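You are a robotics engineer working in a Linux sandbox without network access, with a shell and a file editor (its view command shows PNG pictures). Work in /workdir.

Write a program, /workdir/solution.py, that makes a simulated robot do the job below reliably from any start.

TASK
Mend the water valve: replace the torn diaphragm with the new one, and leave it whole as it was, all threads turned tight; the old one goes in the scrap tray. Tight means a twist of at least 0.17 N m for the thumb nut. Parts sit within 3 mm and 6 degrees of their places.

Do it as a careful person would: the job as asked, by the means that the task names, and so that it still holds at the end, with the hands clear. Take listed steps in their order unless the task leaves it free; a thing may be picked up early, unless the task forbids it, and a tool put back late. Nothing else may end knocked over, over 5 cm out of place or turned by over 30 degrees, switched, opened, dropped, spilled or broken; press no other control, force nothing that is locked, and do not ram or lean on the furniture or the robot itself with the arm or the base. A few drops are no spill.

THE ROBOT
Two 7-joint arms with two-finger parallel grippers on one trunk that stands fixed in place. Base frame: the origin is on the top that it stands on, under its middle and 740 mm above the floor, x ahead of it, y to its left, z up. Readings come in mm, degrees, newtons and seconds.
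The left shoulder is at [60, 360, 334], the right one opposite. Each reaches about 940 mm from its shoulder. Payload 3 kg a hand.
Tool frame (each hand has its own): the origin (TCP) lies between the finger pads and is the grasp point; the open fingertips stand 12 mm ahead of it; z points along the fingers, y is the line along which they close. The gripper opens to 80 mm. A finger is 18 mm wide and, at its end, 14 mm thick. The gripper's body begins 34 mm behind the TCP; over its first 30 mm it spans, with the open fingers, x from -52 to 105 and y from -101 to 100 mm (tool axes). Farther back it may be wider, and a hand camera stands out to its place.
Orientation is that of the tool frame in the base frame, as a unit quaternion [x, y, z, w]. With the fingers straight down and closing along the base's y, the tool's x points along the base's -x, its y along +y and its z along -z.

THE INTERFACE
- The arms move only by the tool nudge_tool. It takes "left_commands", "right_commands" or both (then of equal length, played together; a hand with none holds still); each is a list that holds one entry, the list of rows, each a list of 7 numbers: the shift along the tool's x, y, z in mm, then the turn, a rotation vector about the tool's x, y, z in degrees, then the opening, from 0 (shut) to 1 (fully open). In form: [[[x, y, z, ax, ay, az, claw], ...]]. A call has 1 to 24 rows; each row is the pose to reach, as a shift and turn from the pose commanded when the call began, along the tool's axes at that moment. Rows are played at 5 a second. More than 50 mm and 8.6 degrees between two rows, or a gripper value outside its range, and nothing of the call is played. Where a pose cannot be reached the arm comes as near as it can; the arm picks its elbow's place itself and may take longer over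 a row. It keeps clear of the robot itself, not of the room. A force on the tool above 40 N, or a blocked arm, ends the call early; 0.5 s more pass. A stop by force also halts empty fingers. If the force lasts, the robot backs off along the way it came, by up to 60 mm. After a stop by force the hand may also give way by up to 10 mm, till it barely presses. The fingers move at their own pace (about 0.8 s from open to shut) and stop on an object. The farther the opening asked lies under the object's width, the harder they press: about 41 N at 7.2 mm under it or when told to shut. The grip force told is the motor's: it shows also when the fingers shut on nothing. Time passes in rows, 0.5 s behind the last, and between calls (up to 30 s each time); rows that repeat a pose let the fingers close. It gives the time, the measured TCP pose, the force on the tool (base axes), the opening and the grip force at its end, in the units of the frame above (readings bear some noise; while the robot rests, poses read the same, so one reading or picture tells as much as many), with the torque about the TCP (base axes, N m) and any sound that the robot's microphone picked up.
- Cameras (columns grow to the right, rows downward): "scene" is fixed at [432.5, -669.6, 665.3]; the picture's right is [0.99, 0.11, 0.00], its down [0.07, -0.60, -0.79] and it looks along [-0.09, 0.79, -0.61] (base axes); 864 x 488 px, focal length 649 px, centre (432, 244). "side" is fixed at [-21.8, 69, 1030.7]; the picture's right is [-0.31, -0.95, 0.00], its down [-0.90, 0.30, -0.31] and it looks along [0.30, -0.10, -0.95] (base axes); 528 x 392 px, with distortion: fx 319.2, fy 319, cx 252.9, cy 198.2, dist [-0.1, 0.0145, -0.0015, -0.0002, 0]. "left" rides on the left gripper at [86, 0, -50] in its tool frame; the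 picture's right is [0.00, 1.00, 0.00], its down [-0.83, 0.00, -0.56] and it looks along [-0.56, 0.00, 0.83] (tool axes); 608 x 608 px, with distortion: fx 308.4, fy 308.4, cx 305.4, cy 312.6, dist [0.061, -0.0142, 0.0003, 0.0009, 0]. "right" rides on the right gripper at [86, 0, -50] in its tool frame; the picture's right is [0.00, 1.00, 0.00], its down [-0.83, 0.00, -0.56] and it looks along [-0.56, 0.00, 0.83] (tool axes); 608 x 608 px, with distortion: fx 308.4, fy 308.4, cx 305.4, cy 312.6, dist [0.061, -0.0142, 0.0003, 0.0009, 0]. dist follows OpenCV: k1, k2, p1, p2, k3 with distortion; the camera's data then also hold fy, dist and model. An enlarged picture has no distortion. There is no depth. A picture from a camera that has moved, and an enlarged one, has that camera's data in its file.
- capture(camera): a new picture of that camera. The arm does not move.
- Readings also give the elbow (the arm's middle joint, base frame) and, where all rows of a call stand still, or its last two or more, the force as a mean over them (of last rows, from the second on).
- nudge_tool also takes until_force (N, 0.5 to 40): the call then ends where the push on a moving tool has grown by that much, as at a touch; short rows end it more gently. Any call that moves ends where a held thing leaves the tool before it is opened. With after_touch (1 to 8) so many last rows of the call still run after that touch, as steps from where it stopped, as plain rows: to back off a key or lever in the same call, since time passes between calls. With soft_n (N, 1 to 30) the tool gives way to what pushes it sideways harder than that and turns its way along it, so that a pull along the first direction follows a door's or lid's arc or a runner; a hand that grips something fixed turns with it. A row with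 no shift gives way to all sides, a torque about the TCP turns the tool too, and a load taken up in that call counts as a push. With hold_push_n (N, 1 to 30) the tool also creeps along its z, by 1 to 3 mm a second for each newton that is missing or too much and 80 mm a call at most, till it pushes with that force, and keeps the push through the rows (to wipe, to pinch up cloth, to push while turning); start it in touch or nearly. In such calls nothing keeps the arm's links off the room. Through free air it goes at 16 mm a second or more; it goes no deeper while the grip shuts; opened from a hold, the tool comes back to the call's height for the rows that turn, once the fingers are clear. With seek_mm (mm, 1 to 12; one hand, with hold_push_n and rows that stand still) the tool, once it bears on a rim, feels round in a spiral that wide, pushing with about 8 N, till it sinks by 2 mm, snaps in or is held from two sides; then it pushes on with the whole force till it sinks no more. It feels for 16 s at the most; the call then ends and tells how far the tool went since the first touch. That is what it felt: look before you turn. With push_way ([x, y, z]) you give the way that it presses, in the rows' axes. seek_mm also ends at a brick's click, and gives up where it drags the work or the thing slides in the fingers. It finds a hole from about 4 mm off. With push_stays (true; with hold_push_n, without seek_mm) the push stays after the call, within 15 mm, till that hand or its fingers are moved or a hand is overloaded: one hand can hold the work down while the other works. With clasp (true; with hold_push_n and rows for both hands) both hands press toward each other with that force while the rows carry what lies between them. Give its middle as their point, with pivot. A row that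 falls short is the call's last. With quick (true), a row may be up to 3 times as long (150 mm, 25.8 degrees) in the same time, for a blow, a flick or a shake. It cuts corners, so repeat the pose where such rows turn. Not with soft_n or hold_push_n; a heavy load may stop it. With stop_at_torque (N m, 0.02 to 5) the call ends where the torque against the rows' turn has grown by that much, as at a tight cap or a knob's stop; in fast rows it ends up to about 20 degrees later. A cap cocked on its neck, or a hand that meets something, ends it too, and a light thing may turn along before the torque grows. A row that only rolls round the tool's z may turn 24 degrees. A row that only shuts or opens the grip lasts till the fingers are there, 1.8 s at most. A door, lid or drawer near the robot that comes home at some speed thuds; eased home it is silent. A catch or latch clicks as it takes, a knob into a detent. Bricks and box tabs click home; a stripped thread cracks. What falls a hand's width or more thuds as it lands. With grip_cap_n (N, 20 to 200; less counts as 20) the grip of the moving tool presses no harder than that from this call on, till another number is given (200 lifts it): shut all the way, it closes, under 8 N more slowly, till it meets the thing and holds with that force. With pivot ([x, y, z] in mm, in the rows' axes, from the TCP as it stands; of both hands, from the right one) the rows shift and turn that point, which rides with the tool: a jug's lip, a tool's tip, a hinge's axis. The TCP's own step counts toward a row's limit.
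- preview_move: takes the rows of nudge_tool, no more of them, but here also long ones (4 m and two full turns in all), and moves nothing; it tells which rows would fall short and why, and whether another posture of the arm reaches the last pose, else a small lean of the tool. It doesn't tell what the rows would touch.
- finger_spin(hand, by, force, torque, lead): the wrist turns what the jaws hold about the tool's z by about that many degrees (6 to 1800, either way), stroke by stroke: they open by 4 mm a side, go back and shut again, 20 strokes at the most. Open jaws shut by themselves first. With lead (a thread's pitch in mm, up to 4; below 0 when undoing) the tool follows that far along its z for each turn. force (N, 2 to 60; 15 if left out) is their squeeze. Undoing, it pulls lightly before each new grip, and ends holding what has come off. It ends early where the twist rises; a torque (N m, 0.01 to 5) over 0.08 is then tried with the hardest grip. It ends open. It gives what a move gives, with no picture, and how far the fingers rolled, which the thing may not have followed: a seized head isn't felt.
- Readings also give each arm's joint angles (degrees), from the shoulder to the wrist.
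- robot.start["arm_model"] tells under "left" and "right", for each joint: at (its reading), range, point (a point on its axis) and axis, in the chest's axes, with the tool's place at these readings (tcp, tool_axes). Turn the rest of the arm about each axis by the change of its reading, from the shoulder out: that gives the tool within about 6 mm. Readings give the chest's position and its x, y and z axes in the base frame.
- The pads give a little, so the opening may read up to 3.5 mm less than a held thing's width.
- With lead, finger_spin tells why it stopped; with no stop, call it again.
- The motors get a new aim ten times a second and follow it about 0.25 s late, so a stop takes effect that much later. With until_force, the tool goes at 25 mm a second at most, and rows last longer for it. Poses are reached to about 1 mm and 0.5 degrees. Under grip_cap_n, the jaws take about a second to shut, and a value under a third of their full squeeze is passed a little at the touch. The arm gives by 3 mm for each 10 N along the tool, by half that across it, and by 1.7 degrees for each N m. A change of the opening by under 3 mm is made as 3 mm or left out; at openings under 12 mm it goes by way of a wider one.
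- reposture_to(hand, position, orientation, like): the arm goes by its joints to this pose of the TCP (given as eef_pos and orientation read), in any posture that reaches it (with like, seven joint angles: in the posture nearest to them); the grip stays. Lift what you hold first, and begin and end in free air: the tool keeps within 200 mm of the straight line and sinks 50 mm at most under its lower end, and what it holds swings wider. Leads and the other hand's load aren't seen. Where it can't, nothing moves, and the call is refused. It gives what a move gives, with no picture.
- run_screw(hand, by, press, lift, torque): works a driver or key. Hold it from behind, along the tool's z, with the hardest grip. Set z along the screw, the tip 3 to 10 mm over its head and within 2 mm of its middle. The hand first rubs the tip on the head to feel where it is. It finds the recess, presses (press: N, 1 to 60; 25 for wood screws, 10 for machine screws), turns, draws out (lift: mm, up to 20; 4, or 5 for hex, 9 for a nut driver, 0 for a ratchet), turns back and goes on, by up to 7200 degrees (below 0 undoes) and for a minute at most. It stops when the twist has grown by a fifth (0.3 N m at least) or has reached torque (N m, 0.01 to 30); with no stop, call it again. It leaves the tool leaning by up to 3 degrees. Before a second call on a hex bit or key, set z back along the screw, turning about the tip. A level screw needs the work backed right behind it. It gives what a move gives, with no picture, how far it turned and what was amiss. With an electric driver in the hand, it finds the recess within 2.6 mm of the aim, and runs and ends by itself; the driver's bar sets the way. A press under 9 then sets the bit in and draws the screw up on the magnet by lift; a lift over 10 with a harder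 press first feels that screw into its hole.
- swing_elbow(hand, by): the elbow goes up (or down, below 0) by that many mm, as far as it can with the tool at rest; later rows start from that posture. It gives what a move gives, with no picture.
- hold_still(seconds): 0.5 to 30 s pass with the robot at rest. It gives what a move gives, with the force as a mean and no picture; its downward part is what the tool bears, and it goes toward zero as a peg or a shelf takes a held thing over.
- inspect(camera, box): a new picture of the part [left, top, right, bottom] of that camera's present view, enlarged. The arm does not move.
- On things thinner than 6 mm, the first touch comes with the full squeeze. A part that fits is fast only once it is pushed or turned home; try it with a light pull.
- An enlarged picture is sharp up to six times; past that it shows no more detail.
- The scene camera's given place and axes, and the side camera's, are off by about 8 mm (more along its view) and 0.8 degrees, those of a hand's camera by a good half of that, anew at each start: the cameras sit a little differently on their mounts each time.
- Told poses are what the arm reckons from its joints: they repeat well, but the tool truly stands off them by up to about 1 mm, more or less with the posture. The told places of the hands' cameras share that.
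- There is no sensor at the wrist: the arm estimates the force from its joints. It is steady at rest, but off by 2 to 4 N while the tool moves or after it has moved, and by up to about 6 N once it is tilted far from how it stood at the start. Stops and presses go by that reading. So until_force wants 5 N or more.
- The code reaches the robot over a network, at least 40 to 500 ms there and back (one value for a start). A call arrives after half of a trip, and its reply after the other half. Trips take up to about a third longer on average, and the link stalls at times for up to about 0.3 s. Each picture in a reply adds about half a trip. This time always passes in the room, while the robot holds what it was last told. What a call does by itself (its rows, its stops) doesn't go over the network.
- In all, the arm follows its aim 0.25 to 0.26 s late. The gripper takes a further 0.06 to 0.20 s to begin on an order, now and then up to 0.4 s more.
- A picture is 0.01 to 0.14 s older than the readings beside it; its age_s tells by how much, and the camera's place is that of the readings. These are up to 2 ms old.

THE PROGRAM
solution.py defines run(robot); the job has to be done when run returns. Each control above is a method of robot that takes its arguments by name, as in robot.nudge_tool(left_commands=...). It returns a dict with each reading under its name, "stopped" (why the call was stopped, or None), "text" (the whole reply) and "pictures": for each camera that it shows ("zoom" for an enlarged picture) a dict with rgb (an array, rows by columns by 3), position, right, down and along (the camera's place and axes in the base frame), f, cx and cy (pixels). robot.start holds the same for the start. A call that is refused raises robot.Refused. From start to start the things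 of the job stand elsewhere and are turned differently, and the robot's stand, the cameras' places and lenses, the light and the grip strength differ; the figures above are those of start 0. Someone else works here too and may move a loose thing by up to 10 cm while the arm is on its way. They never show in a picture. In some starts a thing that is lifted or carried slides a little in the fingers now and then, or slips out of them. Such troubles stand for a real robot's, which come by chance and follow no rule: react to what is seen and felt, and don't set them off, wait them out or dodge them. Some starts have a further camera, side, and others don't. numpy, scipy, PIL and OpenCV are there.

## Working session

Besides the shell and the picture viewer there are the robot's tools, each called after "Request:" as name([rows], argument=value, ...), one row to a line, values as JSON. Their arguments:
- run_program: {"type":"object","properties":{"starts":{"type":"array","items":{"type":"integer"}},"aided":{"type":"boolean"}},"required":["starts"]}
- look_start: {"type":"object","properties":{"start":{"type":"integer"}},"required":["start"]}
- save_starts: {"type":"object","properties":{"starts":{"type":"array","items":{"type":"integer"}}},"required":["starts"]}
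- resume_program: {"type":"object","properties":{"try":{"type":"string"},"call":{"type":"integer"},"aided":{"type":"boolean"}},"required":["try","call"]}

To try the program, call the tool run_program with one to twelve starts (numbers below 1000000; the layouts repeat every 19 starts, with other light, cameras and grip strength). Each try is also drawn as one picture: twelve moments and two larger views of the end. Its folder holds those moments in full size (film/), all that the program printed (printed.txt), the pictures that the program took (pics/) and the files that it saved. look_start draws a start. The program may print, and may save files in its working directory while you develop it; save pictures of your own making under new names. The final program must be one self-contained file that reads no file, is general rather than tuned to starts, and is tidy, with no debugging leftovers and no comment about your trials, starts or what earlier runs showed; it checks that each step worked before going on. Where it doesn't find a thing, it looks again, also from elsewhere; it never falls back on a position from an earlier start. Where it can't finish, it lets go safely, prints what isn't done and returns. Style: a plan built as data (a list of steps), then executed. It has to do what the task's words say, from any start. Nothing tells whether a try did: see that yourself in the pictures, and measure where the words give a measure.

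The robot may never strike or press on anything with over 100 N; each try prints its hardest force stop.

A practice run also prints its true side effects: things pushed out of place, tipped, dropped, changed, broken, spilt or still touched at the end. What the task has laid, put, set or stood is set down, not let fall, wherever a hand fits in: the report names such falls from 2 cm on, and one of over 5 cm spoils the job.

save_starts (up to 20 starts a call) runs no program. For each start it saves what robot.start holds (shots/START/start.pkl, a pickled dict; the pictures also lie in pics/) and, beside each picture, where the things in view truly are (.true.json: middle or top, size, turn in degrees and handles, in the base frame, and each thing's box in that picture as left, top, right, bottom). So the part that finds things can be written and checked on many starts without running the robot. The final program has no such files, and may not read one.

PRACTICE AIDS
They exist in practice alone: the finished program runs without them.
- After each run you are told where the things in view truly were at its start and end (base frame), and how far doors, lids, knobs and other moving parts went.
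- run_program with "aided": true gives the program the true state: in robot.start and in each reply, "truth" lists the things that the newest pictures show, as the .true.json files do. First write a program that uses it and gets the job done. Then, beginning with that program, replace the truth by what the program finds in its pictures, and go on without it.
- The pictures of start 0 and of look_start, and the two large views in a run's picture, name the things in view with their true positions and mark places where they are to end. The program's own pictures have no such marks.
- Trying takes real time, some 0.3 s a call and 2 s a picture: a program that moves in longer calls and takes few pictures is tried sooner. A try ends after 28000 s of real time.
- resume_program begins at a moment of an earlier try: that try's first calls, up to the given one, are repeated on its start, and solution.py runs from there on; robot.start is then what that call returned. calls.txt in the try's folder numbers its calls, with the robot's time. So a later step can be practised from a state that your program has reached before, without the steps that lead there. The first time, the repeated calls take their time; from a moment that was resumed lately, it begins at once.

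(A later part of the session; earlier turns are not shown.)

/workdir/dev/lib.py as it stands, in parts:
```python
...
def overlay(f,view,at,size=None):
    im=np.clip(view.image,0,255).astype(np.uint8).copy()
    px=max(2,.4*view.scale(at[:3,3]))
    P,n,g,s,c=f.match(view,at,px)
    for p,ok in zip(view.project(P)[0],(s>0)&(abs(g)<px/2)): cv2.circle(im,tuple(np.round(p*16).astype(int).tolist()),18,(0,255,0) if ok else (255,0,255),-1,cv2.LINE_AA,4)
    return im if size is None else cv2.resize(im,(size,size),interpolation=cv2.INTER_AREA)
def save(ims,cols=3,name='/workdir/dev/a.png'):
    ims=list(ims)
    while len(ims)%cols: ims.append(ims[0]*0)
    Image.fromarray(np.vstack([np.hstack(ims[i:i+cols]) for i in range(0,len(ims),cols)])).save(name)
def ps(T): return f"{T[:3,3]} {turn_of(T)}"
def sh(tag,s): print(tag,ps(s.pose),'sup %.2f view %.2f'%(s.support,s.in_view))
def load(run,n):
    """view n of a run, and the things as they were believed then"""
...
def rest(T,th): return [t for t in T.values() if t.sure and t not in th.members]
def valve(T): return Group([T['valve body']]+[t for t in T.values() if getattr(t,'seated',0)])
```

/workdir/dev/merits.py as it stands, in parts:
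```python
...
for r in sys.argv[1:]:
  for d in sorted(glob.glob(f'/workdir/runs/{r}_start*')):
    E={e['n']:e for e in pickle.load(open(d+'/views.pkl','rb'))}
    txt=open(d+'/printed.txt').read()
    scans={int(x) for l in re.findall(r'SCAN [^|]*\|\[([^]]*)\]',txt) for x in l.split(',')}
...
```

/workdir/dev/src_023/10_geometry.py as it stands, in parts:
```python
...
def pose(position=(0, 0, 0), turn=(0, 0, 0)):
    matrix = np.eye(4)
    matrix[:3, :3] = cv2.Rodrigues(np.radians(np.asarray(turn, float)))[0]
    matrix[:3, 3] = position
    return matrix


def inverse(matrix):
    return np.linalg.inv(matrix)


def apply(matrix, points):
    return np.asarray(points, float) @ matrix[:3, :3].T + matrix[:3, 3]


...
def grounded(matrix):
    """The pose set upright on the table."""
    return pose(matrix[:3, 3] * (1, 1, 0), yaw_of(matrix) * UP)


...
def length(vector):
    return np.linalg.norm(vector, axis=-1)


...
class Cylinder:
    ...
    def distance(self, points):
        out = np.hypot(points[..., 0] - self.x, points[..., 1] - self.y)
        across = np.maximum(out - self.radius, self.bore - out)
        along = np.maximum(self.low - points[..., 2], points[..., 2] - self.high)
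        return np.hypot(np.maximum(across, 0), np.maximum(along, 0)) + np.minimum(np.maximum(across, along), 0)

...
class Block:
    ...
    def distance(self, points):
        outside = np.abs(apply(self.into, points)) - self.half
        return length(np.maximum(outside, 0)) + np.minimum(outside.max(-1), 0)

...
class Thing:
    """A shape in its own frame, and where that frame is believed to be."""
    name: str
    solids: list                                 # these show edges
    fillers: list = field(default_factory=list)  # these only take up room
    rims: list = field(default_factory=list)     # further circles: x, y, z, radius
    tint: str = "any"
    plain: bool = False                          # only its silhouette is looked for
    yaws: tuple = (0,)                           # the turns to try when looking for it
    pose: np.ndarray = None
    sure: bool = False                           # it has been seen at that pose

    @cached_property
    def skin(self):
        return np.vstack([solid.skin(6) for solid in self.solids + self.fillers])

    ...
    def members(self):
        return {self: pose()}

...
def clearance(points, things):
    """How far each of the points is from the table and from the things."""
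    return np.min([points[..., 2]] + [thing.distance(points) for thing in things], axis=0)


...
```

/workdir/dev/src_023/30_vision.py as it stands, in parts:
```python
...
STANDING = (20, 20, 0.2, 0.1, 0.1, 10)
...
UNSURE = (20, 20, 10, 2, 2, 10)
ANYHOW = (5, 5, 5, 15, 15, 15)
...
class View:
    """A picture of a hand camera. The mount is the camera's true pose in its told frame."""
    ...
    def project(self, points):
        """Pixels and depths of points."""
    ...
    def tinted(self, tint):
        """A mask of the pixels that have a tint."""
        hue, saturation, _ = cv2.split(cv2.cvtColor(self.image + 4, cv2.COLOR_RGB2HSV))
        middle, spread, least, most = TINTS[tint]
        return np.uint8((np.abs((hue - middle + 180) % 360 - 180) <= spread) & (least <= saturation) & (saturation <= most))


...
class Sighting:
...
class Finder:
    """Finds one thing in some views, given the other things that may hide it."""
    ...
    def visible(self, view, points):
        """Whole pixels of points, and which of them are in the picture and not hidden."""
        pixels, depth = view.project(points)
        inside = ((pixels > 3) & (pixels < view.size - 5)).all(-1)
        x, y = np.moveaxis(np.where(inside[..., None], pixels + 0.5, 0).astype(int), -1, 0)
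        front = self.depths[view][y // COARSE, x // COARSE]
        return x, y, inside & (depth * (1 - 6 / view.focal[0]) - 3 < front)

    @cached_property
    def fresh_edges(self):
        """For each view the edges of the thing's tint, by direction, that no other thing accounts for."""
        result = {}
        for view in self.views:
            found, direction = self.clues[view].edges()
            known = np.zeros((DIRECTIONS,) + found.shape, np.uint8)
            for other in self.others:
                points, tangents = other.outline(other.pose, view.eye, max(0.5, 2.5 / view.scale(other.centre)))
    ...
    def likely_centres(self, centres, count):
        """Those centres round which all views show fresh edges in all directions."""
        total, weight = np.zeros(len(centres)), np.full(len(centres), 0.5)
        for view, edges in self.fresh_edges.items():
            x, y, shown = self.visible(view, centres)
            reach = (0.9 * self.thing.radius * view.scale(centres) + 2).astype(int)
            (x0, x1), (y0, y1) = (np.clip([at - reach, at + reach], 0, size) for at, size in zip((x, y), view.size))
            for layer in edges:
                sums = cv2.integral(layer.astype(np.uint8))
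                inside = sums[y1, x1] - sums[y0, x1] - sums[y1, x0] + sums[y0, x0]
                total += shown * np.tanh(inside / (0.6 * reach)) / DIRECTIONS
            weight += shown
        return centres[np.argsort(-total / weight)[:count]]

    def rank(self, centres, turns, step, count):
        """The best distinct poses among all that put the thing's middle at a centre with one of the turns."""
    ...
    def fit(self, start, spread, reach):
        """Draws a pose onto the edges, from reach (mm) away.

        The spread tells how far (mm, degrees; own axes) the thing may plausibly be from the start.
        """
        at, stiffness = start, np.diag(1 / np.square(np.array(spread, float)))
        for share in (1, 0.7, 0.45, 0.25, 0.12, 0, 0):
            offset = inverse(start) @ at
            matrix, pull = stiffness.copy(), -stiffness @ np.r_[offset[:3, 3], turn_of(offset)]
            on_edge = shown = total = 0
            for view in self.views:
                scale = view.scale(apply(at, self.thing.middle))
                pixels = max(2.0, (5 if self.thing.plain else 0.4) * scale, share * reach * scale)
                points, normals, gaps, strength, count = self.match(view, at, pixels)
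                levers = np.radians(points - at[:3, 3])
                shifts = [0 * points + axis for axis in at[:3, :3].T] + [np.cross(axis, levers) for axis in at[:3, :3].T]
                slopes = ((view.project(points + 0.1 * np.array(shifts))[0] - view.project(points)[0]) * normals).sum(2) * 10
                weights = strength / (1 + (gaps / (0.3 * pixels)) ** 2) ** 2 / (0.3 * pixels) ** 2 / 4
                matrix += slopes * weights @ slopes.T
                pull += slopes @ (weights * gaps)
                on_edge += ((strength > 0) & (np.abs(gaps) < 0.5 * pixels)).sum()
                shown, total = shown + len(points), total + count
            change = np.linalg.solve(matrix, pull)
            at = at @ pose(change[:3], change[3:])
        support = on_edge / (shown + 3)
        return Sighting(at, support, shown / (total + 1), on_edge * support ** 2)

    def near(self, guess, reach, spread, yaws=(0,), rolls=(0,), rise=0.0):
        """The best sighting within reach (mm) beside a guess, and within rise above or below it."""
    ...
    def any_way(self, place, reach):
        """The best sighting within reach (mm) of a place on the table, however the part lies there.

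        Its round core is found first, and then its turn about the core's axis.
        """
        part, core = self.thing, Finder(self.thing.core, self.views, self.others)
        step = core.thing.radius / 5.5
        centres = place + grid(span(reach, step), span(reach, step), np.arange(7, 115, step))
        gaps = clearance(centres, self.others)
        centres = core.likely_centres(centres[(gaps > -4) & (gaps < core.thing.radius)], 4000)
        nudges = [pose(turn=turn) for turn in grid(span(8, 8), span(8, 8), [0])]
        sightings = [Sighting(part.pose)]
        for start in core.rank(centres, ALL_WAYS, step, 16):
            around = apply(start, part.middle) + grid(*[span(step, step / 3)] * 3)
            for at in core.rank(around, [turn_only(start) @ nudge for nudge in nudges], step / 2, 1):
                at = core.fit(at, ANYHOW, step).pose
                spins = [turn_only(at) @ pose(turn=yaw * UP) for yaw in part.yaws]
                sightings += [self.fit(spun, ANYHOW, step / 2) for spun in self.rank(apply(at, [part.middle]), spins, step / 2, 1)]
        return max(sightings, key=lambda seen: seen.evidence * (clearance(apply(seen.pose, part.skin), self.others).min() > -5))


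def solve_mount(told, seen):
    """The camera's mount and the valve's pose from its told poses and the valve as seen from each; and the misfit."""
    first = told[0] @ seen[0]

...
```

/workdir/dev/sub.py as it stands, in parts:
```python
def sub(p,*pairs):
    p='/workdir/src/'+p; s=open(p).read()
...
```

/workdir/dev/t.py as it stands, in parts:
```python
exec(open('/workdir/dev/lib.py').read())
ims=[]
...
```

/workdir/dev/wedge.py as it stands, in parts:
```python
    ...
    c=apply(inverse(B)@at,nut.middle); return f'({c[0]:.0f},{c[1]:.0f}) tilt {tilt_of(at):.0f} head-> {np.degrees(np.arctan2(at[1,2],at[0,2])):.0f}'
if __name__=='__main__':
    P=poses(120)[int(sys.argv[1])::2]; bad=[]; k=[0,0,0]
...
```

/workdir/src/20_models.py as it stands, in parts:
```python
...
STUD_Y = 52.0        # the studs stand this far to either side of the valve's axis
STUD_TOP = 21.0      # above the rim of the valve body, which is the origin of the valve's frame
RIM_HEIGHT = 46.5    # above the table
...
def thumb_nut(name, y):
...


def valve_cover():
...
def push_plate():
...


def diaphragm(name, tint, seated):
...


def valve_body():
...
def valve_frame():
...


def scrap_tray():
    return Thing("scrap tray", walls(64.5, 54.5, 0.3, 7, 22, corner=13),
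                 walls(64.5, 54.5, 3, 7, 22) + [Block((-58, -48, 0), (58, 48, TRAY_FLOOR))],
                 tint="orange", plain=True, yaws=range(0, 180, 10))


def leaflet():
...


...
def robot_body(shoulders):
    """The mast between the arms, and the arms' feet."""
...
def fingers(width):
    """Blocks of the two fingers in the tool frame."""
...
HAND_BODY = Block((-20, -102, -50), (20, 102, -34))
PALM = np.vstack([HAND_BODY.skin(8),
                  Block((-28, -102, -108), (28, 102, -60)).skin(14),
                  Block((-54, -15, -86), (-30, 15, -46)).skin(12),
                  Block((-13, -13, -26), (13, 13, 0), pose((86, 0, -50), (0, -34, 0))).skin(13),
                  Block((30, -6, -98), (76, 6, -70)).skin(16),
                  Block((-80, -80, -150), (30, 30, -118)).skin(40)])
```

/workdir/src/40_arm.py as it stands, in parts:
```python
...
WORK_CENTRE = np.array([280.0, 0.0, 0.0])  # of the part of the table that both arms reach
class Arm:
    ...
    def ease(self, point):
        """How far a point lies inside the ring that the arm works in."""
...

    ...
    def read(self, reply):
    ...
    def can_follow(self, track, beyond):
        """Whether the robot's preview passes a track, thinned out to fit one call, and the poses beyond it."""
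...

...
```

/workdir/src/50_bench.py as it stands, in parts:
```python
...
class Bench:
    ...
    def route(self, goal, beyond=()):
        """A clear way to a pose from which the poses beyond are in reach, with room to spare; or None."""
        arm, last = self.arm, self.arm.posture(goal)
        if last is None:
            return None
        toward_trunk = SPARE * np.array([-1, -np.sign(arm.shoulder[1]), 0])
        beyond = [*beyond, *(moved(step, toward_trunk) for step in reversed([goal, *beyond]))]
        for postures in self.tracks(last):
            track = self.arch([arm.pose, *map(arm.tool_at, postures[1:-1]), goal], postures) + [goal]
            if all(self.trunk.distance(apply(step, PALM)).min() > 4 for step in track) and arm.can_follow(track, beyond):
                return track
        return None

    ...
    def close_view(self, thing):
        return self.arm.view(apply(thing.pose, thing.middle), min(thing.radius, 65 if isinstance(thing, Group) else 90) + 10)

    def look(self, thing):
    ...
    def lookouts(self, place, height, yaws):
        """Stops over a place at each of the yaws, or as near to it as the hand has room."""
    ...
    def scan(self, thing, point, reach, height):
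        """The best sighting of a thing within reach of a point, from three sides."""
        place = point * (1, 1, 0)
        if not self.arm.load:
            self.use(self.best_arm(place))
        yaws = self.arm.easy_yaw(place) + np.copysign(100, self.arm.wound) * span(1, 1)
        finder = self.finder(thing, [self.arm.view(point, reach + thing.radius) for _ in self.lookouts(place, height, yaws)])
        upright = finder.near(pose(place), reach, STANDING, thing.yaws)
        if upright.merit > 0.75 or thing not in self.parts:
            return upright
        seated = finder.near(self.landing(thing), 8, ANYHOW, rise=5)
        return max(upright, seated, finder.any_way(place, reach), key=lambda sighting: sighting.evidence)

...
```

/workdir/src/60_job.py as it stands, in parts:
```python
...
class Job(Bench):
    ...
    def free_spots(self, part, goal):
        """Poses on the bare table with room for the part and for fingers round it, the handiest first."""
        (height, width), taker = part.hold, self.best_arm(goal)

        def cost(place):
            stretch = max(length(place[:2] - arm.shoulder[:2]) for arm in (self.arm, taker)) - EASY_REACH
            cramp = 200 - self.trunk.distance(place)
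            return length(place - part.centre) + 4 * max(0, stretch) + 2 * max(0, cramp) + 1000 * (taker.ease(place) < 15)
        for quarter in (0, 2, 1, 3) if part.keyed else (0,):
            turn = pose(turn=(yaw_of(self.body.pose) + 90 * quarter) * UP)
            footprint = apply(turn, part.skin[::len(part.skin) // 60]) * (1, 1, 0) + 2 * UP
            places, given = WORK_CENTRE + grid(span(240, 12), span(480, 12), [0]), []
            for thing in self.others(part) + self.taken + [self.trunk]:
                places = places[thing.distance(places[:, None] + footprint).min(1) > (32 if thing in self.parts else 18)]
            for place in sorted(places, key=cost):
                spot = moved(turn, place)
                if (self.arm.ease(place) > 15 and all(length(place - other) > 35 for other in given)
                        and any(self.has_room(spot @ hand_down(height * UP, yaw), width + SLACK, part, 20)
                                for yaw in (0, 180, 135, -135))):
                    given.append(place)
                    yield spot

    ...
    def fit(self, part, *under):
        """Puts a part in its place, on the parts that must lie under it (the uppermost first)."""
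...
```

View /workdir/pics/s223_a.png

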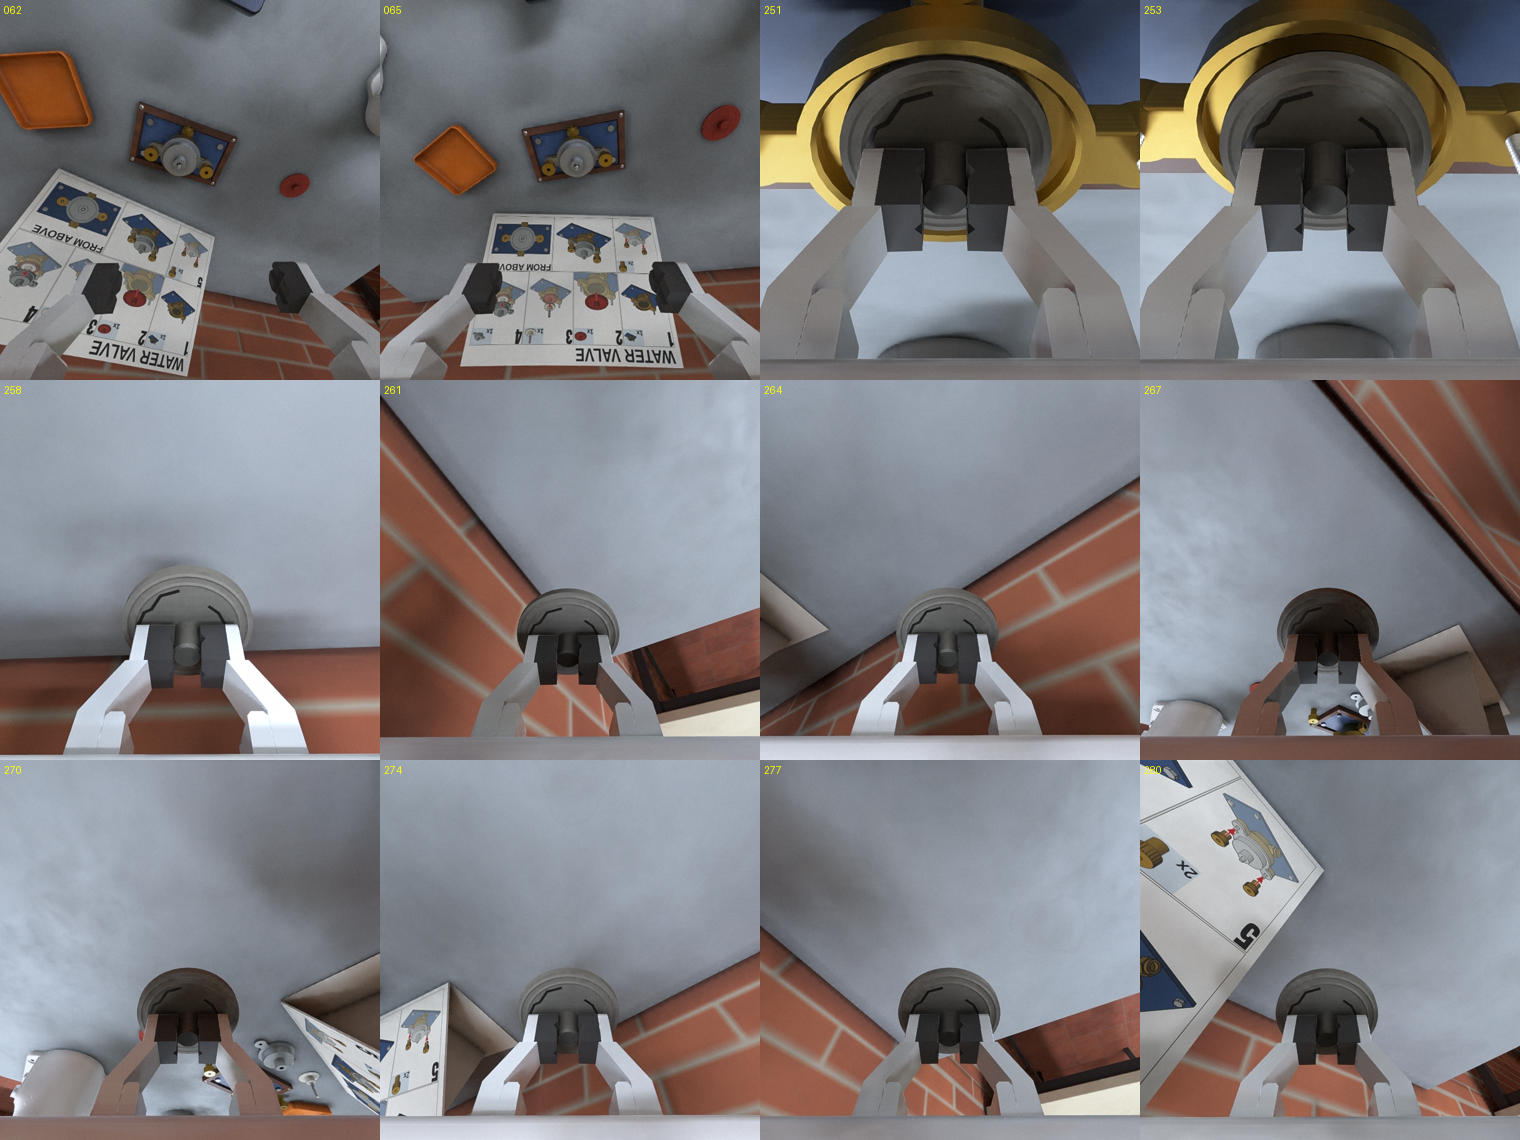

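```bash
cd /workdir && cat dev/lib.py; cat runs/027_start223/pics/062_right.json; echo; cat runs/027_start223/pics/258_zoom.json; ls dev; cat dev/harness.py
```

```text
import glob,pickle,time,json,sys
from PIL import Image
exec(''.join(open(f).read() for f in sorted(glob.glob('/workdir/src/*.py'))))
np.set_printoptions(precision=2,suppress=True,linewidth=200)
def overlay(f,view,at,size=None):
    im=np.clip(view.image,0,255).astype(np.uint8).copy()
    px=max(2,.4*view.scale(at[:3,3]))
    P,n,g,s,c=f.match(view,at,px)
    for p,ok in zip(view.project(P)[0],(s>0)&(abs(g)<px/2)): cv2.circle(im,tuple(np.round(p*16).astype(int).tolist()),18,(0,255,0) if ok else (255,0,255),-1,cv2.LINE_AA,4)
    return im if size is None else cv2.resize(im,(size,size),interpolation=cv2.INTER_AREA)
def save(ims,cols=3,name='/workdir/dev/a.png'):
    ims=list(ims)
    while len(ims)%cols: ims.append(ims[0]*0)
    Image.fromarray(np.vstack([np.hstack(ims[i:i+cols]) for i in range(0,len(ims),cols)])).save(name)
def ps(T): return f"{T[:3,3]} {turn_of(T)}"
def sh(tag,s): print(tag,ps(s.pose),'sup %.2f view %.2f'%(s.support,s.in_view))
def load(run,n):
    """view n of a run, and the things as they were believed then"""
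    e=[e for e in pickle.load(open(f'/workdir/runs/{run}/views.pkl','rb'))]
    fs=[f for f in sorted(glob.glob(f'/workdir/runs/{run}/pics/*.png')) if '/000_' not in f][-len(e):]
    i=[x['n'] for x in e].index(n); e=e[i]; p=json.load(open(fs[i][:-3]+'json')); p['rgb']=np.array(Image.open(fs[i]).convert('RGB'))
    v=View(p,e['mount'],e['white'],[Thing('f',fingers(e['width'])+[HAND_BODY],pose=e['pose'])]); v.e=e; v.file=fs[i]
    T={t.name:t for t in [valve_body(),valve_frame(),leaflet(),scrap_tray(),valve_cover(),thumb_nut("first nut",-52),thumb_nut("second nut",52),push_plate(),diaphragm("torn diaphragm","grey",True),diaphragm("new diaphragm","red",False)]}
    for k,t in T.items(): t.pose,t.sure,t.seated=e['things'][k]
    T['robot']=robot_body([(60,360,334),(60,-360,334)]); T['robot'].sure=True
    return v,T
def rest(T,th): return [t for t in T.values() if t.sure and t not in th.members]
def valve(T): return Group([T['valve body']]+[t for t in T.values() if getattr(t,'seated',0)])
{"position": [138.1, -28.4, 394.7], "right": [-0.3336, 0.9427, -0.002], "down": [0.78, 0.2771, 0.5611], "along": [0.5295, 0.1856, -0.8278], "f": 308.4, "cx": 305.4, "cy": 312.6, "fy": 308.4, "dist": [0.061, -0.0142, 0.0003, 0.0009, 0], "model": "radial", "age_s": 0.038}
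{"position": [588.6, 421.5, 122.6], "right": [0.0442, 0.9991, 0.0038], "down": [0.8282, -0.0387, 0.5591], "along": [0.5587, -0.0215, -0.8291], "f": 421.0, "cx": 305.0, "cy": 279.5, "age_s": 0.023}a.png
bad0.pkl
bad1.pkl
base0.py
build.py
c1.py
e.py
ev
harness.py
held.py
lb
lg
lib.py
m2.py
m3.py
m4.py
m5.py
m6.py
m7.py
meas.py
merits.py
mock.py
mont.py
mount2.npy
mount2b.npy
old_geometry.py
ov.py
ov0.png
ov1.png
pv
q3.py
rg.py
s179.pkl
slide.py
src_010
src_015
src_016
src_018
src_019
src_020
src_023
st.py
sub.py
t.py
t1.py
t10.py
t2.py
t3.py
t4.py
t5.py
t6.py
t7.py
t8.py
t9.py
tr.py
wedge.py
wedge2.py
x1.py
x2.py

# ======== dev harness
import time as _t, pickle as _p, base64 as _b, traceback as _tb
np.set_printoptions(precision=2,suppress=True,linewidth=220)
def ps(T): return f"{T[:3,3]} {turn_of(T)}"
class _R:
    def __init__(s,r): s.r=r; s.n=0; s.t=0; s.w=_t.time(); s.Refused=r.Refused; s.start=r.start; s.truth=None
    def __getattr__(s,name):
        def call(**kw):
            out=getattr(s.r,name)(**kw); s.n+=1; s.t=out.get('time_s',s.t); s.truth=out.get('truth') or s.truth
            h='left' if 'left_commands' in kw or kw.get('hand')=='left' else 'right'
            o={k:v for k,v in kw.items() if 'commands' not in k and k not in('like','orientation','position','push_way')}
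            rows=kw.get(h+'_commands',[[[0]]])[0]
            if name=='preview_move':
                if 'every row' not in out['text']: print(f'   #{s.n} preview',out['text'][:400].replace('\n',' '))
            elif h+'_eef_pos' in out:
                R=Rotation.from_quat(out[h+'_orientation']).as_matrix()
                print(f"   #{s.n} t{s.t} {name[:5]} {h[0]} n{len(rows)} {np.round(rows[-1],1).tolist()} {o or ''} -> {out[h+'_eef_pos']} yaw {np.degrees(np.arctan2(-R[1,0],-R[0,0])):.1f} lean {np.degrees(np.arccos(min(1,-R[2,2]))):.1f} w {out[h+'_width']} g {out[h+'_grip_force']} F {out[h+'_contact_force']} Tz {out[h+'_ft_torque'][2]} q {np.round(out[h+'_joint angles']).astype(int).tolist()} {(out['stopped'] or '')[:60]}",*[l for l in out['text'].split('\n') if not l.startswith(('left_','right_','chest','time_s','stopped'))])
            return out
        return call
_run=run
def run(robot):
    R=_R(robot); LOG=[]
    near=Finder.near
    def mynear(f,guess,*a,**k):
        t=_t.time(); f.depth=getattr(f,'depth',0)+1; s=near(f,guess,*a,**k); f.depth-=1
        if f.depth: return s
        print(f'  see#{R.n} {f.thing.name}{"*" if isinstance(f.thing,Group) else ""}: {ps(s.pose)} moved {s.pose[:3,3]-guess[:3,3]} sup {s.support:.2f} view {s.in_view:.2f} merit {s.merit:.2f} ({_t.time()-t:.1f}s)')
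        return s
    Finder.near=mynear
    gauge=Bench.gauge
    def mygauge(j,p): gauge(j,p); print(f'  gauge#{R.n} {np.linalg.det(p.squash):.2f}')
    Bench.gauge=mygauge
    scan=Bench.scan
    def myscan(j,thing,point,reach,height):
        t=_t.time(); k=len(LOG); s=scan(j,thing,point,reach,height); c=apply(s.pose,thing.middle)
        tr=[(np.round(x['centre']).tolist(),x.get('tilt')) for x in R.truth or [] if thing.name.split()[-1] in x['name'] and (thing.name.split()[-1]!='diaphragm' or thing.name==x['name'])]
        print(f"SCAN {thing.name}|{[e['n'] for e in LOG[k:]]}|{np.round(point).tolist()}|{reach}| -> {np.round(c)} tilt {tilt_of(s.pose):.0f} merit {s.merit:.2f} truth {min(tr,key=lambda x:length(x[0]-c),default=None)} ({_t.time()-t:.0f}s)")
        return s
    Bench.scan=myscan
    view=Arm.view
    def myview(a,*x):
        v=view(a,*x)
        LOG.append(dict(n=R.n,arm=a.name,pose=a.pose,width=a.width,mount=a.mount,white=a.white,load=a.load and a.load.name,things={t.name:(t.pose,t.sure,getattr(t,'seated',None)) for t in J[0].things},zoom=bool(x),truth=R.truth,squash=a.load and a.load.squash))
        _p.dump(LOG,open('views.pkl','wb'))
        return v
    Arm.view=myview
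    J=R.J=[]; init=Job.__init__
    def myinit(j,r):
        if RESUME:
            st=_p.loads(_b.b64decode(RESUME)); now=robot.start; R.start=st['start']; R.n=st['n']
            for p in R.start['pictures'].values(): p['rgb']=np.zeros((608,608,3),np.uint8)
        init(j,r); J.append(j)
        if RESUME:
            N={t.name:t for t in j.things}
            for t in j.things: t.pose,t.sure,t.seated=st['things'][t.name]
            for k,a in j.arms.items():
                a.__dict__.update(st['arms'][k]); a.load=N.get(a.load); a.read(now)
            j.arm=j.arms.get(st['arm']); j.__dict__.update(st.get('more',{})); del PLAN[:st['step']]; K[0]=st['step']
        if STOP: del PLAN[STOP-K[0]:]
    Job.__init__=myinit
    global take_step
    ts=take_step; K=[0]
    def take_step(j,step):
        print(f'== STEP {K[0]} {describe(step)} call {R.n} t {R.t} wall {_t.time()-R.w:.0f}')
        start={k:v for k,v in R.start.items() if k!='pictures'}; start['pictures']={h:{k:v for k,v in R.start['pictures'][h].items() if k!='rgb'} for h in('left','right')}
        _p.dump(dict(start=start,n=R.n,step=K[0],arm=j.arm and j.arm.name,things={t.name:(t.pose,t.sure,getattr(t,'seated',None)) for t in j.things},
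            arms={k:dict(load=a.load and a.load.name,grip=a.grip,load_width=a.load_width,opening=a.opening,mount=a.mount,white=a.white) for k,a in j.arms.items()}),open(f'state{K[0]}.pkl','wb'))
        K[0]+=1
        return ts(j,step)
    try: _run(R)
    except Exception: print(_tb.format_exc())
    print(f'END call {R.n} t {R.t} wall {_t.time()-R.w:.0f}'); print('\n'*3200+f'last step {K[0]-1}'*0)
```

```bash
cd /workdir && cat > dev/sv.py <<'E'
exec(open('/workdir/dev/lib.py').read())
def pic(f):
    p=json.load(open(f[:-3]+'json')); p['rgb']=np.array(Image.open(f).convert('RGB')); return p
def toolpose(p):
    cam=pose(p['position']); cam[:3,:3]=Rotation.from_matrix(np.array([p['right'],p['down'],p['along']]).T).as_matrix()
    m=pose((86,0,-50)); m[:3,:3]=Rotation.from_matrix(np.array([[0,1,0],[-.829,0,-.559],[-.559,0,.829]]).T).as_matrix()
    return cam@inverse(m)
def mk(f,mount,white):
    p=pic(f); return View(p,mount,white,[Thing('h',fingers(80)+[HAND_BODY],pose=toolpose(p))])
def setup(run,vxy):
    fs=sorted(glob.glob(f'/workdir/runs/{run}/pics/*.png'))
    rs=[f for f in fs if f.endswith('right.png') and '/000_' not in f]
    p=pic(rs[0]); white=np.median(p['rgb'][:152].reshape(-1,3),axis=0)
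    T={t.name:t for t in [valve_body(),valve_frame(),leaflet(),scrap_tray(),valve_cover(),thumb_nut("first nut",-52),thumb_nut("second nut",52),push_plate(),diaphragm("torn diaphragm","grey",True),diaphragm("new diaphragm","red",False)]}
    T['robot']=robot_body([(60,360,334),(60,-360,334)]); T['robot'].sure=True
    b=T['valve body']; b.pose=pose((*vxy,46.5))
    for t in T.values():
        if getattr(t,'seated',0): t.pose=b.pose@pose(t.seat)
    mount=pose(); views=[]; seen=[]
    i=fs.index(rs[0])
    for f in fs[i+1:i+6]:
        v=mk(f,mount,white); g=valve(T); s=Finder(g,[v],[T['robot']]).near(g.pose,20 if len(views)<3 else 6,UNSURE,rise=10)
        views.append(v); seen.append(inverse(v.pose)@s.pose); mount,at,mis=solve_mount([v.told for v in views],seen)
        for m,o in g.members.items(): m.pose=at@o; m.sure=True
    T["valve's frame"].pose=grounded(at); T["valve's frame"].sure=True
    print('misfit',mis,ps(mount))
    return T,[mk(f,mount,white) for f in rs[1:]]
if __name__=='__main__':
    T,V=setup('027_start223',(280,0))
    ims=[]
    for n in ('leaflet','scrap tray','new diaphragm'):
        th=T[n]; f=Finder(th,V,rest(T,th)); s=f.near(pose(WORK_CENTRE),420,STANDING,th.yaws); sh(n,s); print(s.merit)
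        if n=='scrap tray':
            s2=f.near(pose((262,-253,0)),20,STANDING,th.yaws); sh('true',s2); print(s2.merit)
            for v in V: ims+=[overlay(f,v,s.pose,500),overlay(f,v,s2.pose,500),cv2.resize(np.dstack([v.tinted('orange')*255]*3),(500,500))]
        th.pose=s.pose; th.sure=True
    save(ims)
E
python dev/sv.py
```

```text
misfit 0.1628739365599488 [-2.44 -2.16 -5.19] [0.11 0.21 0.16]
leaflet [549.37 -54.57  -0.84] [  -0.39    0.24 -101.81] sup 1.00 view 0.76
0.9954819277108434
scrap tray [674.69 418.68  -0.  ] [ 0.   0.  -3.2] sup 0.81 view 0.68
0.8108108108108109
true [ 262.4  -253.25    0.03] [ -0.01   0.01 113.3 ] sup 0.96 view 0.92
0.9553571428571429
new diaphragm [279.07 279.06  -0.  ] [-0. -0.  0.] sup 0.79 view 0.99
0.7919463087248322
```

View /workdir/dev/a.png

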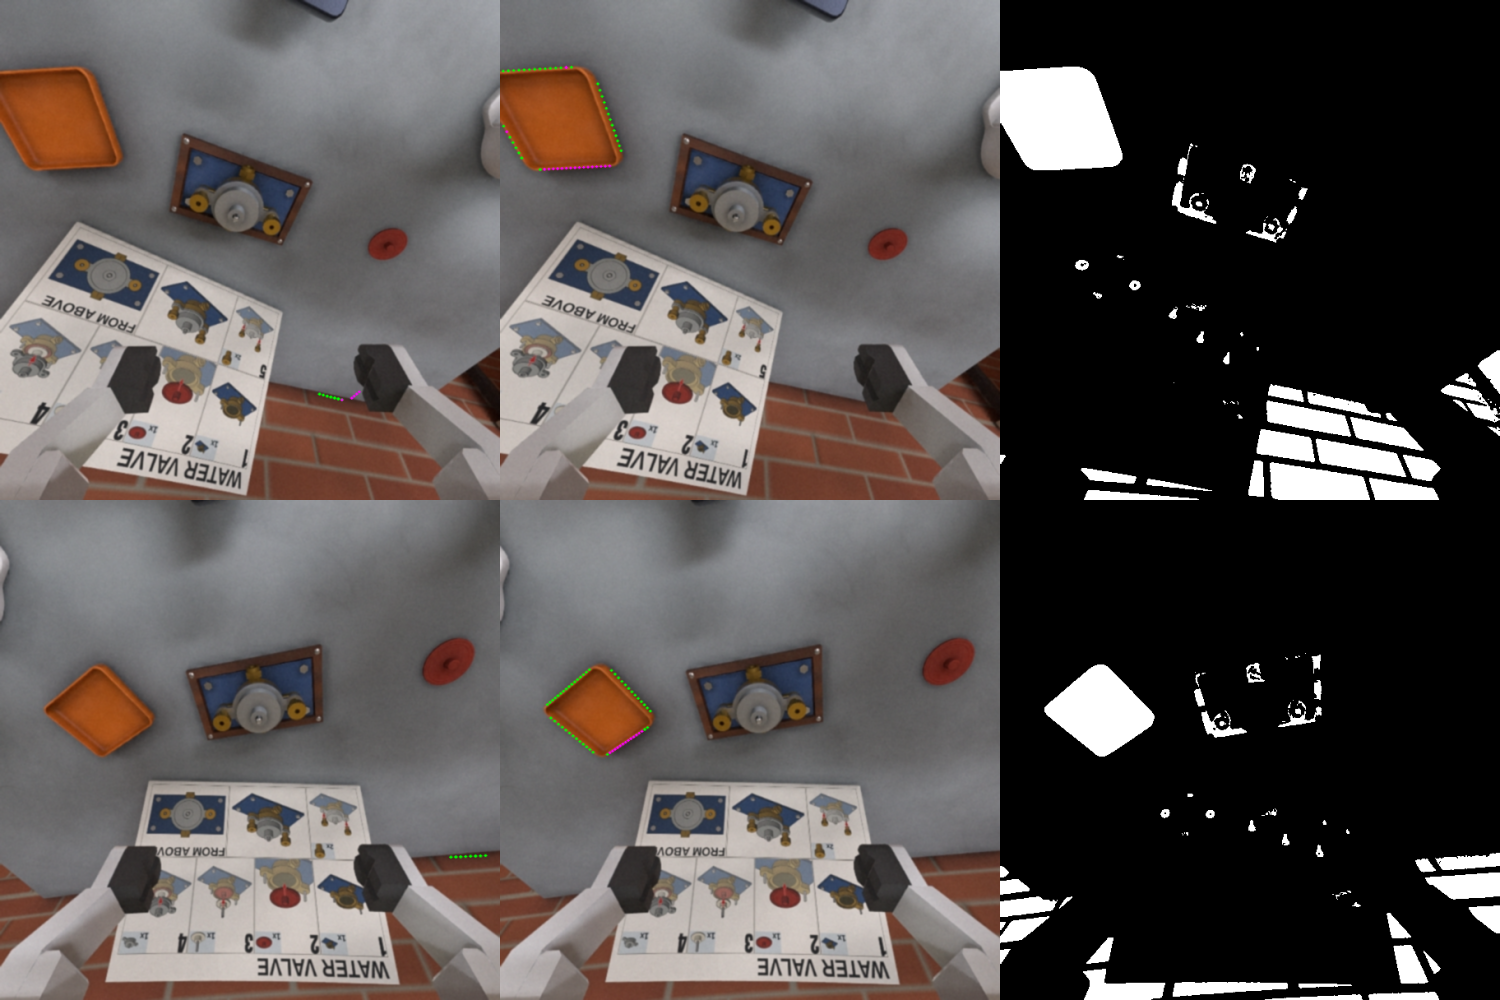

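```bash
cd /workdir && cp -r src dev/src_027 && cat dev/sub.py && cat > dev/e.py <<'E'
from sub import *
sub('30_vision.py','''        return x, y, inside & (depth * (1 - 6 / view.focal[0]) - 3 < front)
''','''        return x, y, inside & (depth * (1 - 6 / view.focal[0]) - 3 < front)

    def filled(self, points):
        """Whether most of the points (along the last axis) that are in view have the thing's tint."""
        votes = np.zeros(points.shape[:-1])
        for view in self.views:
            x, y, shown = self.visible(view, points)
            votes += shown * (self.clues[view].zone[y, x] - 0.5)
        return votes.sum(-1) >= 0
''')
sub('30_vision.py','''            weight += shown
        return centres[''','''            weight += shown
        if self.thing.plain:
            total *= self.filled(centres[:, None])
        return centres[''')
sub('30_vision.py','''        support = on_edge / (shown + 3)
''','''        if self.thing.plain and not self.filled(apply(at, self.thing.skin)):
            return Sighting(at)
        support = on_edge / (shown + 3)
''')
sub('10_geometry.py','# only its silhouette is looked for','# only its silhouette, filled with its tint, is looked for')
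sub('30_vision.py','''        return np.uint8((np.abs((hue - middle + 180) % 360 - 180) <= spread) & (least <= saturation) & (saturation <= most))
''','''        off_hue = np.abs((hue - middle + 180) % 360 - 180)
        return np.uint8((off_hue <= spread) & (least <= saturation) & (saturation <= most))
''')
sub('30_vision.py','''                levers = np.radians(points - at[:3, 3])
                shifts = [0 * points + axis for axis in at[:3, :3].T] + [np.cross(axis, levers) for axis in at[:3, :3].T]
                slopes = ((view.project(points + 0.1 * np.array(shifts))[0] - view.project(points)[0]) * normals).sum(2) * 10
''','''                axes, levers = at[:3, :3].T, np.radians(points - at[:3, 3])
                shifts = np.array([0 * points + axis for axis in axes] + [np.cross(axis, levers) for axis in axes])
                slopes = ((view.project(points + 0.1 * shifts)[0] - view.project(points)[0]) * normals).sum(2) * 10
''')
sub('30_vision.py','''                sightings += [self.fit(spun, ANYHOW, step / 2) for spun in self.rank(apply(at, [part.middle]), spins, step / 2, 1)]
        return max(sightings, key=lambda seen: seen.evidence * (clearance(apply(seen.pose, part.skin), self.others).min() > -5))
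''','''                sightings += [self.fit(spun, ANYHOW, step / 2)
                              for spun in self.rank(apply(at, [part.middle]), spins, step / 2, 1)]

        def weight(seen):
            return seen.evidence * (clearance(apply(seen.pose, part.skin), self.others).min() > -5)
        return max(sightings, key=weight)
''')
sub('50_bench.py','''            if all(self.trunk.distance(apply(step, PALM)).min() > 4 for step in track) and arm.can_follow(track, beyond):
''','''            clear = all(self.trunk.distance(apply(step, PALM)).min() > 4 for step in track)
            if clear and arm.can_follow(track, beyond):
''')
sub('50_bench.py','''        return self.arm.view(apply(thing.pose, thing.middle), min(thing.radius, 65 if isinstance(thing, Group) else 90) + 10)
''','''        radius = min(thing.radius, 65 if isinstance(thing, Group) else 90) + 10
        return self.arm.view(apply(thing.pose, thing.middle), radius)
''')
sub('50_bench.py','''        finder = self.finder(thing, [self.arm.view(point, reach + thing.radius) for _ in self.lookouts(place, height, yaws)])
''','''        views = [self.arm.view(point, reach + thing.radius) for _ in self.lookouts(place, height, yaws)]
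        finder = self.finder(thing, views)
''')
sub('60_job.py','''            return length(place - part.centre) + 4 * max(0, stretch) + 2 * max(0, cramp) + 1000 * (taker.ease(place) < 15)
''','''            out_of_reach = taker.ease(place) < 15
            return length(place - part.centre) + 4 * max(0, stretch) + 2 * max(0, cramp) + 1000 * out_of_reach
''')
sub('60_job.py','''                places = places[thing.distance(places[:, None] + footprint).min(1) > (32 if thing in self.parts else 18)]
''','''                berth = 32 if thing in self.parts else 18
                places = places[thing.distance(places[:, None] + footprint).min(1) > berth]
''')
E
cd dev && python e.py && cd .. && awk 'length>120{print FILENAME": "FNR": "length}' src/*.py; python dev/sv.py; nproc
```

```text
def sub(p,*pairs):
    p='/workdir/src/'+p; s=open(p).read()
    for a,b in zip(pairs[::2],pairs[1::2]):
        assert a in s,a
        s=s.replace(a,b)
    open(p,'w').write(s)
def cut(p,a,b,new):
    p='/workdir/src/'+p; s=open(p).read(); i=s.index(a); j=s.index(b,i) if b else len(s)
    open(p,'w').write(s[:i]+new+s[j:])
misfit 0.1628739365599488 [-2.44 -2.16 -5.19] [0.11 0.21 0.16]
leaflet [549.37 -54.57  -0.84] [  -0.39    0.24 -101.81] sup 1.00 view 0.76
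0.9954819277108434
scrap tray [ 262.15 -253.25    0.04] [ -0.02   0.01 113.84] sup 0.88 view 0.91
0.8828828828828829
true [ 262.4  -253.25    0.03] [ -0.01   0.01 113.3 ] sup 0.96 view 0.92
0.9553571428571429
new diaphragm [279.07 279.06  -0.  ] [-0. -0.  0.] sup 0.79 view 0.99
0.7919463087248322
2
```

```bash
cd /workdir && cat > dev/sv2.py <<'E'
exec(open('/workdir/dev/lib.py').read())
import re,os
cv2.setNumThreads(1)
for d in sorted(sum((glob.glob(f'/workdir/runs/{r}_start*') for r in sys.argv[1:]),[])):
    run=os.path.basename(d)
    if not os.path.exists(d+'/views.pkl'): continue
    txt=open(d+'/printed.txt').read()
    L=pickle.load(open(d+'/views.pkl','rb'))
    sees=[(int(m[1]),np.array(m[2].split(),float),float(m[3])) for m in re.finditer(r'see#(\d+) scrap tray: \[(.*?)\].*merit ([\d.]+)',txt)]
    out=[]
    try:
      for n,p,mer in sees:
        e=[x for x in L if x['n']==n]
        if not e: continue
        v,T=load(run,n); th=T['scrap tray']
        if not e[0]['zoom']:
            ns=[x['n'] for x in L if not x['zoom'] and 30<x['n']<=n][-3:]
            nxt=[x for x in L if x['n']>n][0]
            T['leaflet'].pose,T['leaflet'].sure,_=nxt['things']['leaflet']
            s=Finder(th,[load(run,k)[0] for k in ns],rest(T,th)).near(pose(WORK_CENTRE),420,STANDING,th.yaws)
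        else:
            f=Finder(th,[v],rest(T,th)); s=f.near(grounded(th.pose),th.radius/4,STANDING)
            x,y,shn=f.visible(v,apply(s.pose,th.skin)); fill=(shn*f.clues[v].zone[y,x]).sum()/max(1,shn.sum())
            out.append(f'fill {fill:.2f}')
        out.append(f'{mer:.2f}->{s.merit:.2f} d{length(s.pose[:3,3]-p):.1f} |')
    except Exception as ex: out.append(repr(ex)[:60])
    print(run,*out,flush=True)
E
(OMP_NUM_THREADS=1 timeout 560 python dev/sv2.py 019 020 022 > /tmp/o1 &  OMP_NUM_THREADS=1 timeout 560 python dev/sv2.py 023 025 026 > /tmp/o2; wait); cat /tmp/o1 /tmp/o2
```

```text
019_start114 IndexError('list index out of range')
019_start115 IndexError('list index out of range')
019_start116 IndexError('list index out of range')
019_start117 IndexError('list index out of range')
019_start119 IndexError('list index out of range')
019_start120 IndexError('list index out of range')
019_start123 IndexError('list index out of range')
019_start124 IndexError('list index out of range')
019_start125 IndexError('list index out of range')
019_start127 IndexError('list index out of range')
019_start131 IndexError('list index out of range')
019_start140 IndexError('list index out of range')
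020_start115 IndexError('list index out of range')
020_start123 IndexError('list index out of range')
020_start137 IndexError('list index out of range')
020_start141 IndexError('list index out of range')
020_start145 IndexError('list index out of range')
020_start147 IndexError('list index out of range')
020_start148 IndexError('list index out of range')
020_start149 IndexError('list index out of range')
020_start151 IndexError('list index out of range')
020_start152 IndexError('list index out of range')
020_start32 IndexError('list index out of range')
020_start6 IndexError('list index out of range')
022_start145 0.96->0.96 d0.0 | fill 0.97 0.98->0.98 d0.0 | fill 0.93 0.98->0.98 d0.0 |
022_start151 0.80->0.80 d0.0 | fill 0.97 0.98->0.98 d0.0 | fill 0.94 0.98->0.98 d0.0 |
022_start159 0.96->0.96 d0.0 | fill 0.97 0.98->0.98 d0.0 | fill 0.94 0.98->0.98 d0.0 |
022_start161 0.97->0.97 d0.0 | fill 0.97 0.98->0.98 d0.0 | fill 0.94 0.98->0.98 d0.0 |
022_start170 0.97->0.97 d0.0 | fill 0.97 0.98->0.98 d0.0 | fill 0.94 0.98->0.98 d0.0 |
022_start171 0.98->0.98 d0.0 | fill 0.97 0.98->0.98 d0.0 | fill 0.93 0.98->0.98 d0.0 |
022_start172 0.98->0.98 d0.0 | fill 0.97 0.98->0.98 d0.0 | fill 0.94 0.98->0.98 d0.0 |
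022_start173 0.98->0.98 d0.0 | fill 0.97 0.98->0.98 d0.0 | fill 0.97 0.98->0.98 d0.0 |
022_start174 0.98->0.98 d0.0 | fill 0.97 0.97->0.97 d0.0 | fill 0.94 0.98->0.98 d0.0 |
022_start175 0.98->0.95 d0.6 | fill 0.96 0.98->0.98 d0.0 | fill 0.93 0.97->0.97 d0.0 |
022_start176 0.98->0.98 d0.0 | fill 0.97 0.98->0.98 d0.0 | fill 0.95 0.98->0.98 d0.0 |
023_start177 0.96->0.96 d0.0 | fill 0.97 0.98->0.98 d0.0 | fill 0.93 0.98->0.98 d0.0 |
023_start178 0.96->0.96 d0.0 | fill 0.97 0.98->0.98 d0.0 | fill 0.93 0.98->0.98 d0.0 |
023_start179 0.98->0.98 d0.0 |
023_start180 0.97->0.97 d0.0 | fill 0.97 0.98->0.98 d0.0 | fill 0.93 0.98->0.98 d0.0 |
023_start181 0.97->0.97 d0.0 | fill 0.97 0.98->0.98 d0.0 | fill 0.95 0.98->0.98 d0.0 |
023_start182 0.91->0.91 d0.0 | fill 0.97 0.98->0.98 d0.0 | fill 0.93 0.98->0.98 d0.0 |
023_start183 0.96->0.96 d0.0 | fill 0.97 0.98->0.98 d0.0 | fill 0.93 0.98->0.98 d0.0 |
023_start184 0.78->0.78 d0.0 | fill 0.98 0.97->0.97 d0.0 | fill 0.95 0.99->0.99 d0.0 |
023_start185 0.92->0.92 d0.0 | fill 0.97 0.98->0.98 d0.0 | fill 0.94 0.98->0.98 d0.0 |
023_start186 0.97->0.97 d0.0 | fill 0.97 0.98->0.98 d0.0 | fill 0.94 0.98->0.98 d0.0 |
023_start187 0.97->0.97 d0.0 | fill 0.97 0.98->0.98 d0.0 | fill 0.95 0.98->0.98 d0.0 |
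023_start188 0.97->0.97 d0.0 | fill 0.96 0.98->0.98 d0.0 | fill 0.94 0.98->0.98 d0.0 |
025_start189 0.97->0.96 d0.4 | fill 0.96 0.98->0.98 d0.0 | fill 0.93 0.98->0.98 d0.0 |
025_start190 0.98->0.98 d0.0 | fill 0.96 0.98->0.98 d0.0 | fill 0.93 0.98->0.98 d0.0 |
025_start191 0.98->0.98 d0.0 | fill 0.97 0.98->0.98 d0.0 | fill 0.93 0.98->0.98 d0.0 |
025_start192 0.98->0.98 d0.0 | fill 0.97 0.98->0.98 d0.0 | fill 0.95 0.98->0.98 d0.0 |
025_start193 0.98->0.98 d0.0 | fill 0.97 0.97->0.97 d0.0 | fill 0.93 0.98->0.98 d0.0 |
025_start194 0.98->0.98 d0.0 | fill 0.97 0.98->0.98 d0.0 | fill 0.93 0.97->0.97 d0.0 |
025_start195 0.98->0.98 d0.0 | fill 0.97 0.98->0.98 d0.0 | fill 0.96 0.98->0.98 d0.0 |
025_start196 0.96->0.96 d0.0 | fill 0.97 0.98->0.98 d0.0 | fill 0.93 0.98->0.98 d0.0 |
025_start197 0.96->0.96 d0.0 | fill 0.96 0.98->0.98 d0.0 | fill 0.93 0.98->0.98 d0.0 |
025_start198 0.98->0.98 d0.0 | fill 0.97 0.98->0.98 d0.0 | fill 0.92 0.98->0.98 d0.0 |
025_start199 0.97->0.97 d0.0 | fill 0.97 0.98->0.98 d0.0 | fill 0.94 0.98->0.98 d0.0 |
025_start200 0.97->0.97 d0.0 | fill 0.97 0.98->0.98 d0.0 | fill 0.95 0.98->0.98 d0.0 |
026_start201 0.97->0.97 d0.6 | fill 0.98 0.98->0.98 d0.0 | fill 0.97 0.99->0.99 d0.0 |
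026_start202 0.97->0.97 d0.0 | fill 0.97 0.98->0.98 d0.0 | fill 0.93 0.98->0.98 d0.0 |
026_start203 0.81->0.81 d0.0 | fill 0.97 0.98->0.98 d0.0 | fill 0.99 0.98->0.98 d0.0 |
026_start204 0.92->0.92 d0.0 | fill 0.97 0.98->0.98 d0.0 | fill 0.96 0.99->0.99 d0.0 |
026_start205 0.94->0.94 d0.0 | fill 0.97 0.98->0.98 d0.0 | fill 0.94 0.97->0.97 d0.0 |
026_start206 0.97->0.97 d0.0 | fill 0.98 0.98->0.98 d0.0 | fill 0.95 0.98->0.98 d0.0 |
026_start207 0.97->0.97 d0.0 | fill 0.96 0.98->0.98 d0.0 | fill 0.93 0.97->0.97 d0.0 |
026_start208 0.97->0.97 d0.0 | fill 0.97 0.98->0.98 d0.0 | fill 0.93 0.98->0.98 d0.0 |
026_start209 0.98->0.98 d0.0 | fill 0.96 0.98->0.98 d0.0 | fill 0.95 0.98->0.98 d0.0 |
026_start210 0.98->0.98 d0.0 | fill 0.98 0.97->0.97 d0.0 | fill 0.94 0.98->0.98 d0.0 |
026_start211 0.98->0.98 d0.0 | fill 0.97 0.98->0.98 d0.0 | fill 0.93 0.98->0.98 d0.0 |
026_start212 0.98->0.98 d0.0 | fill 0.97 0.98->0.98 d0.0 | fill 0.97 0.98->0.98 d0.0 |
```

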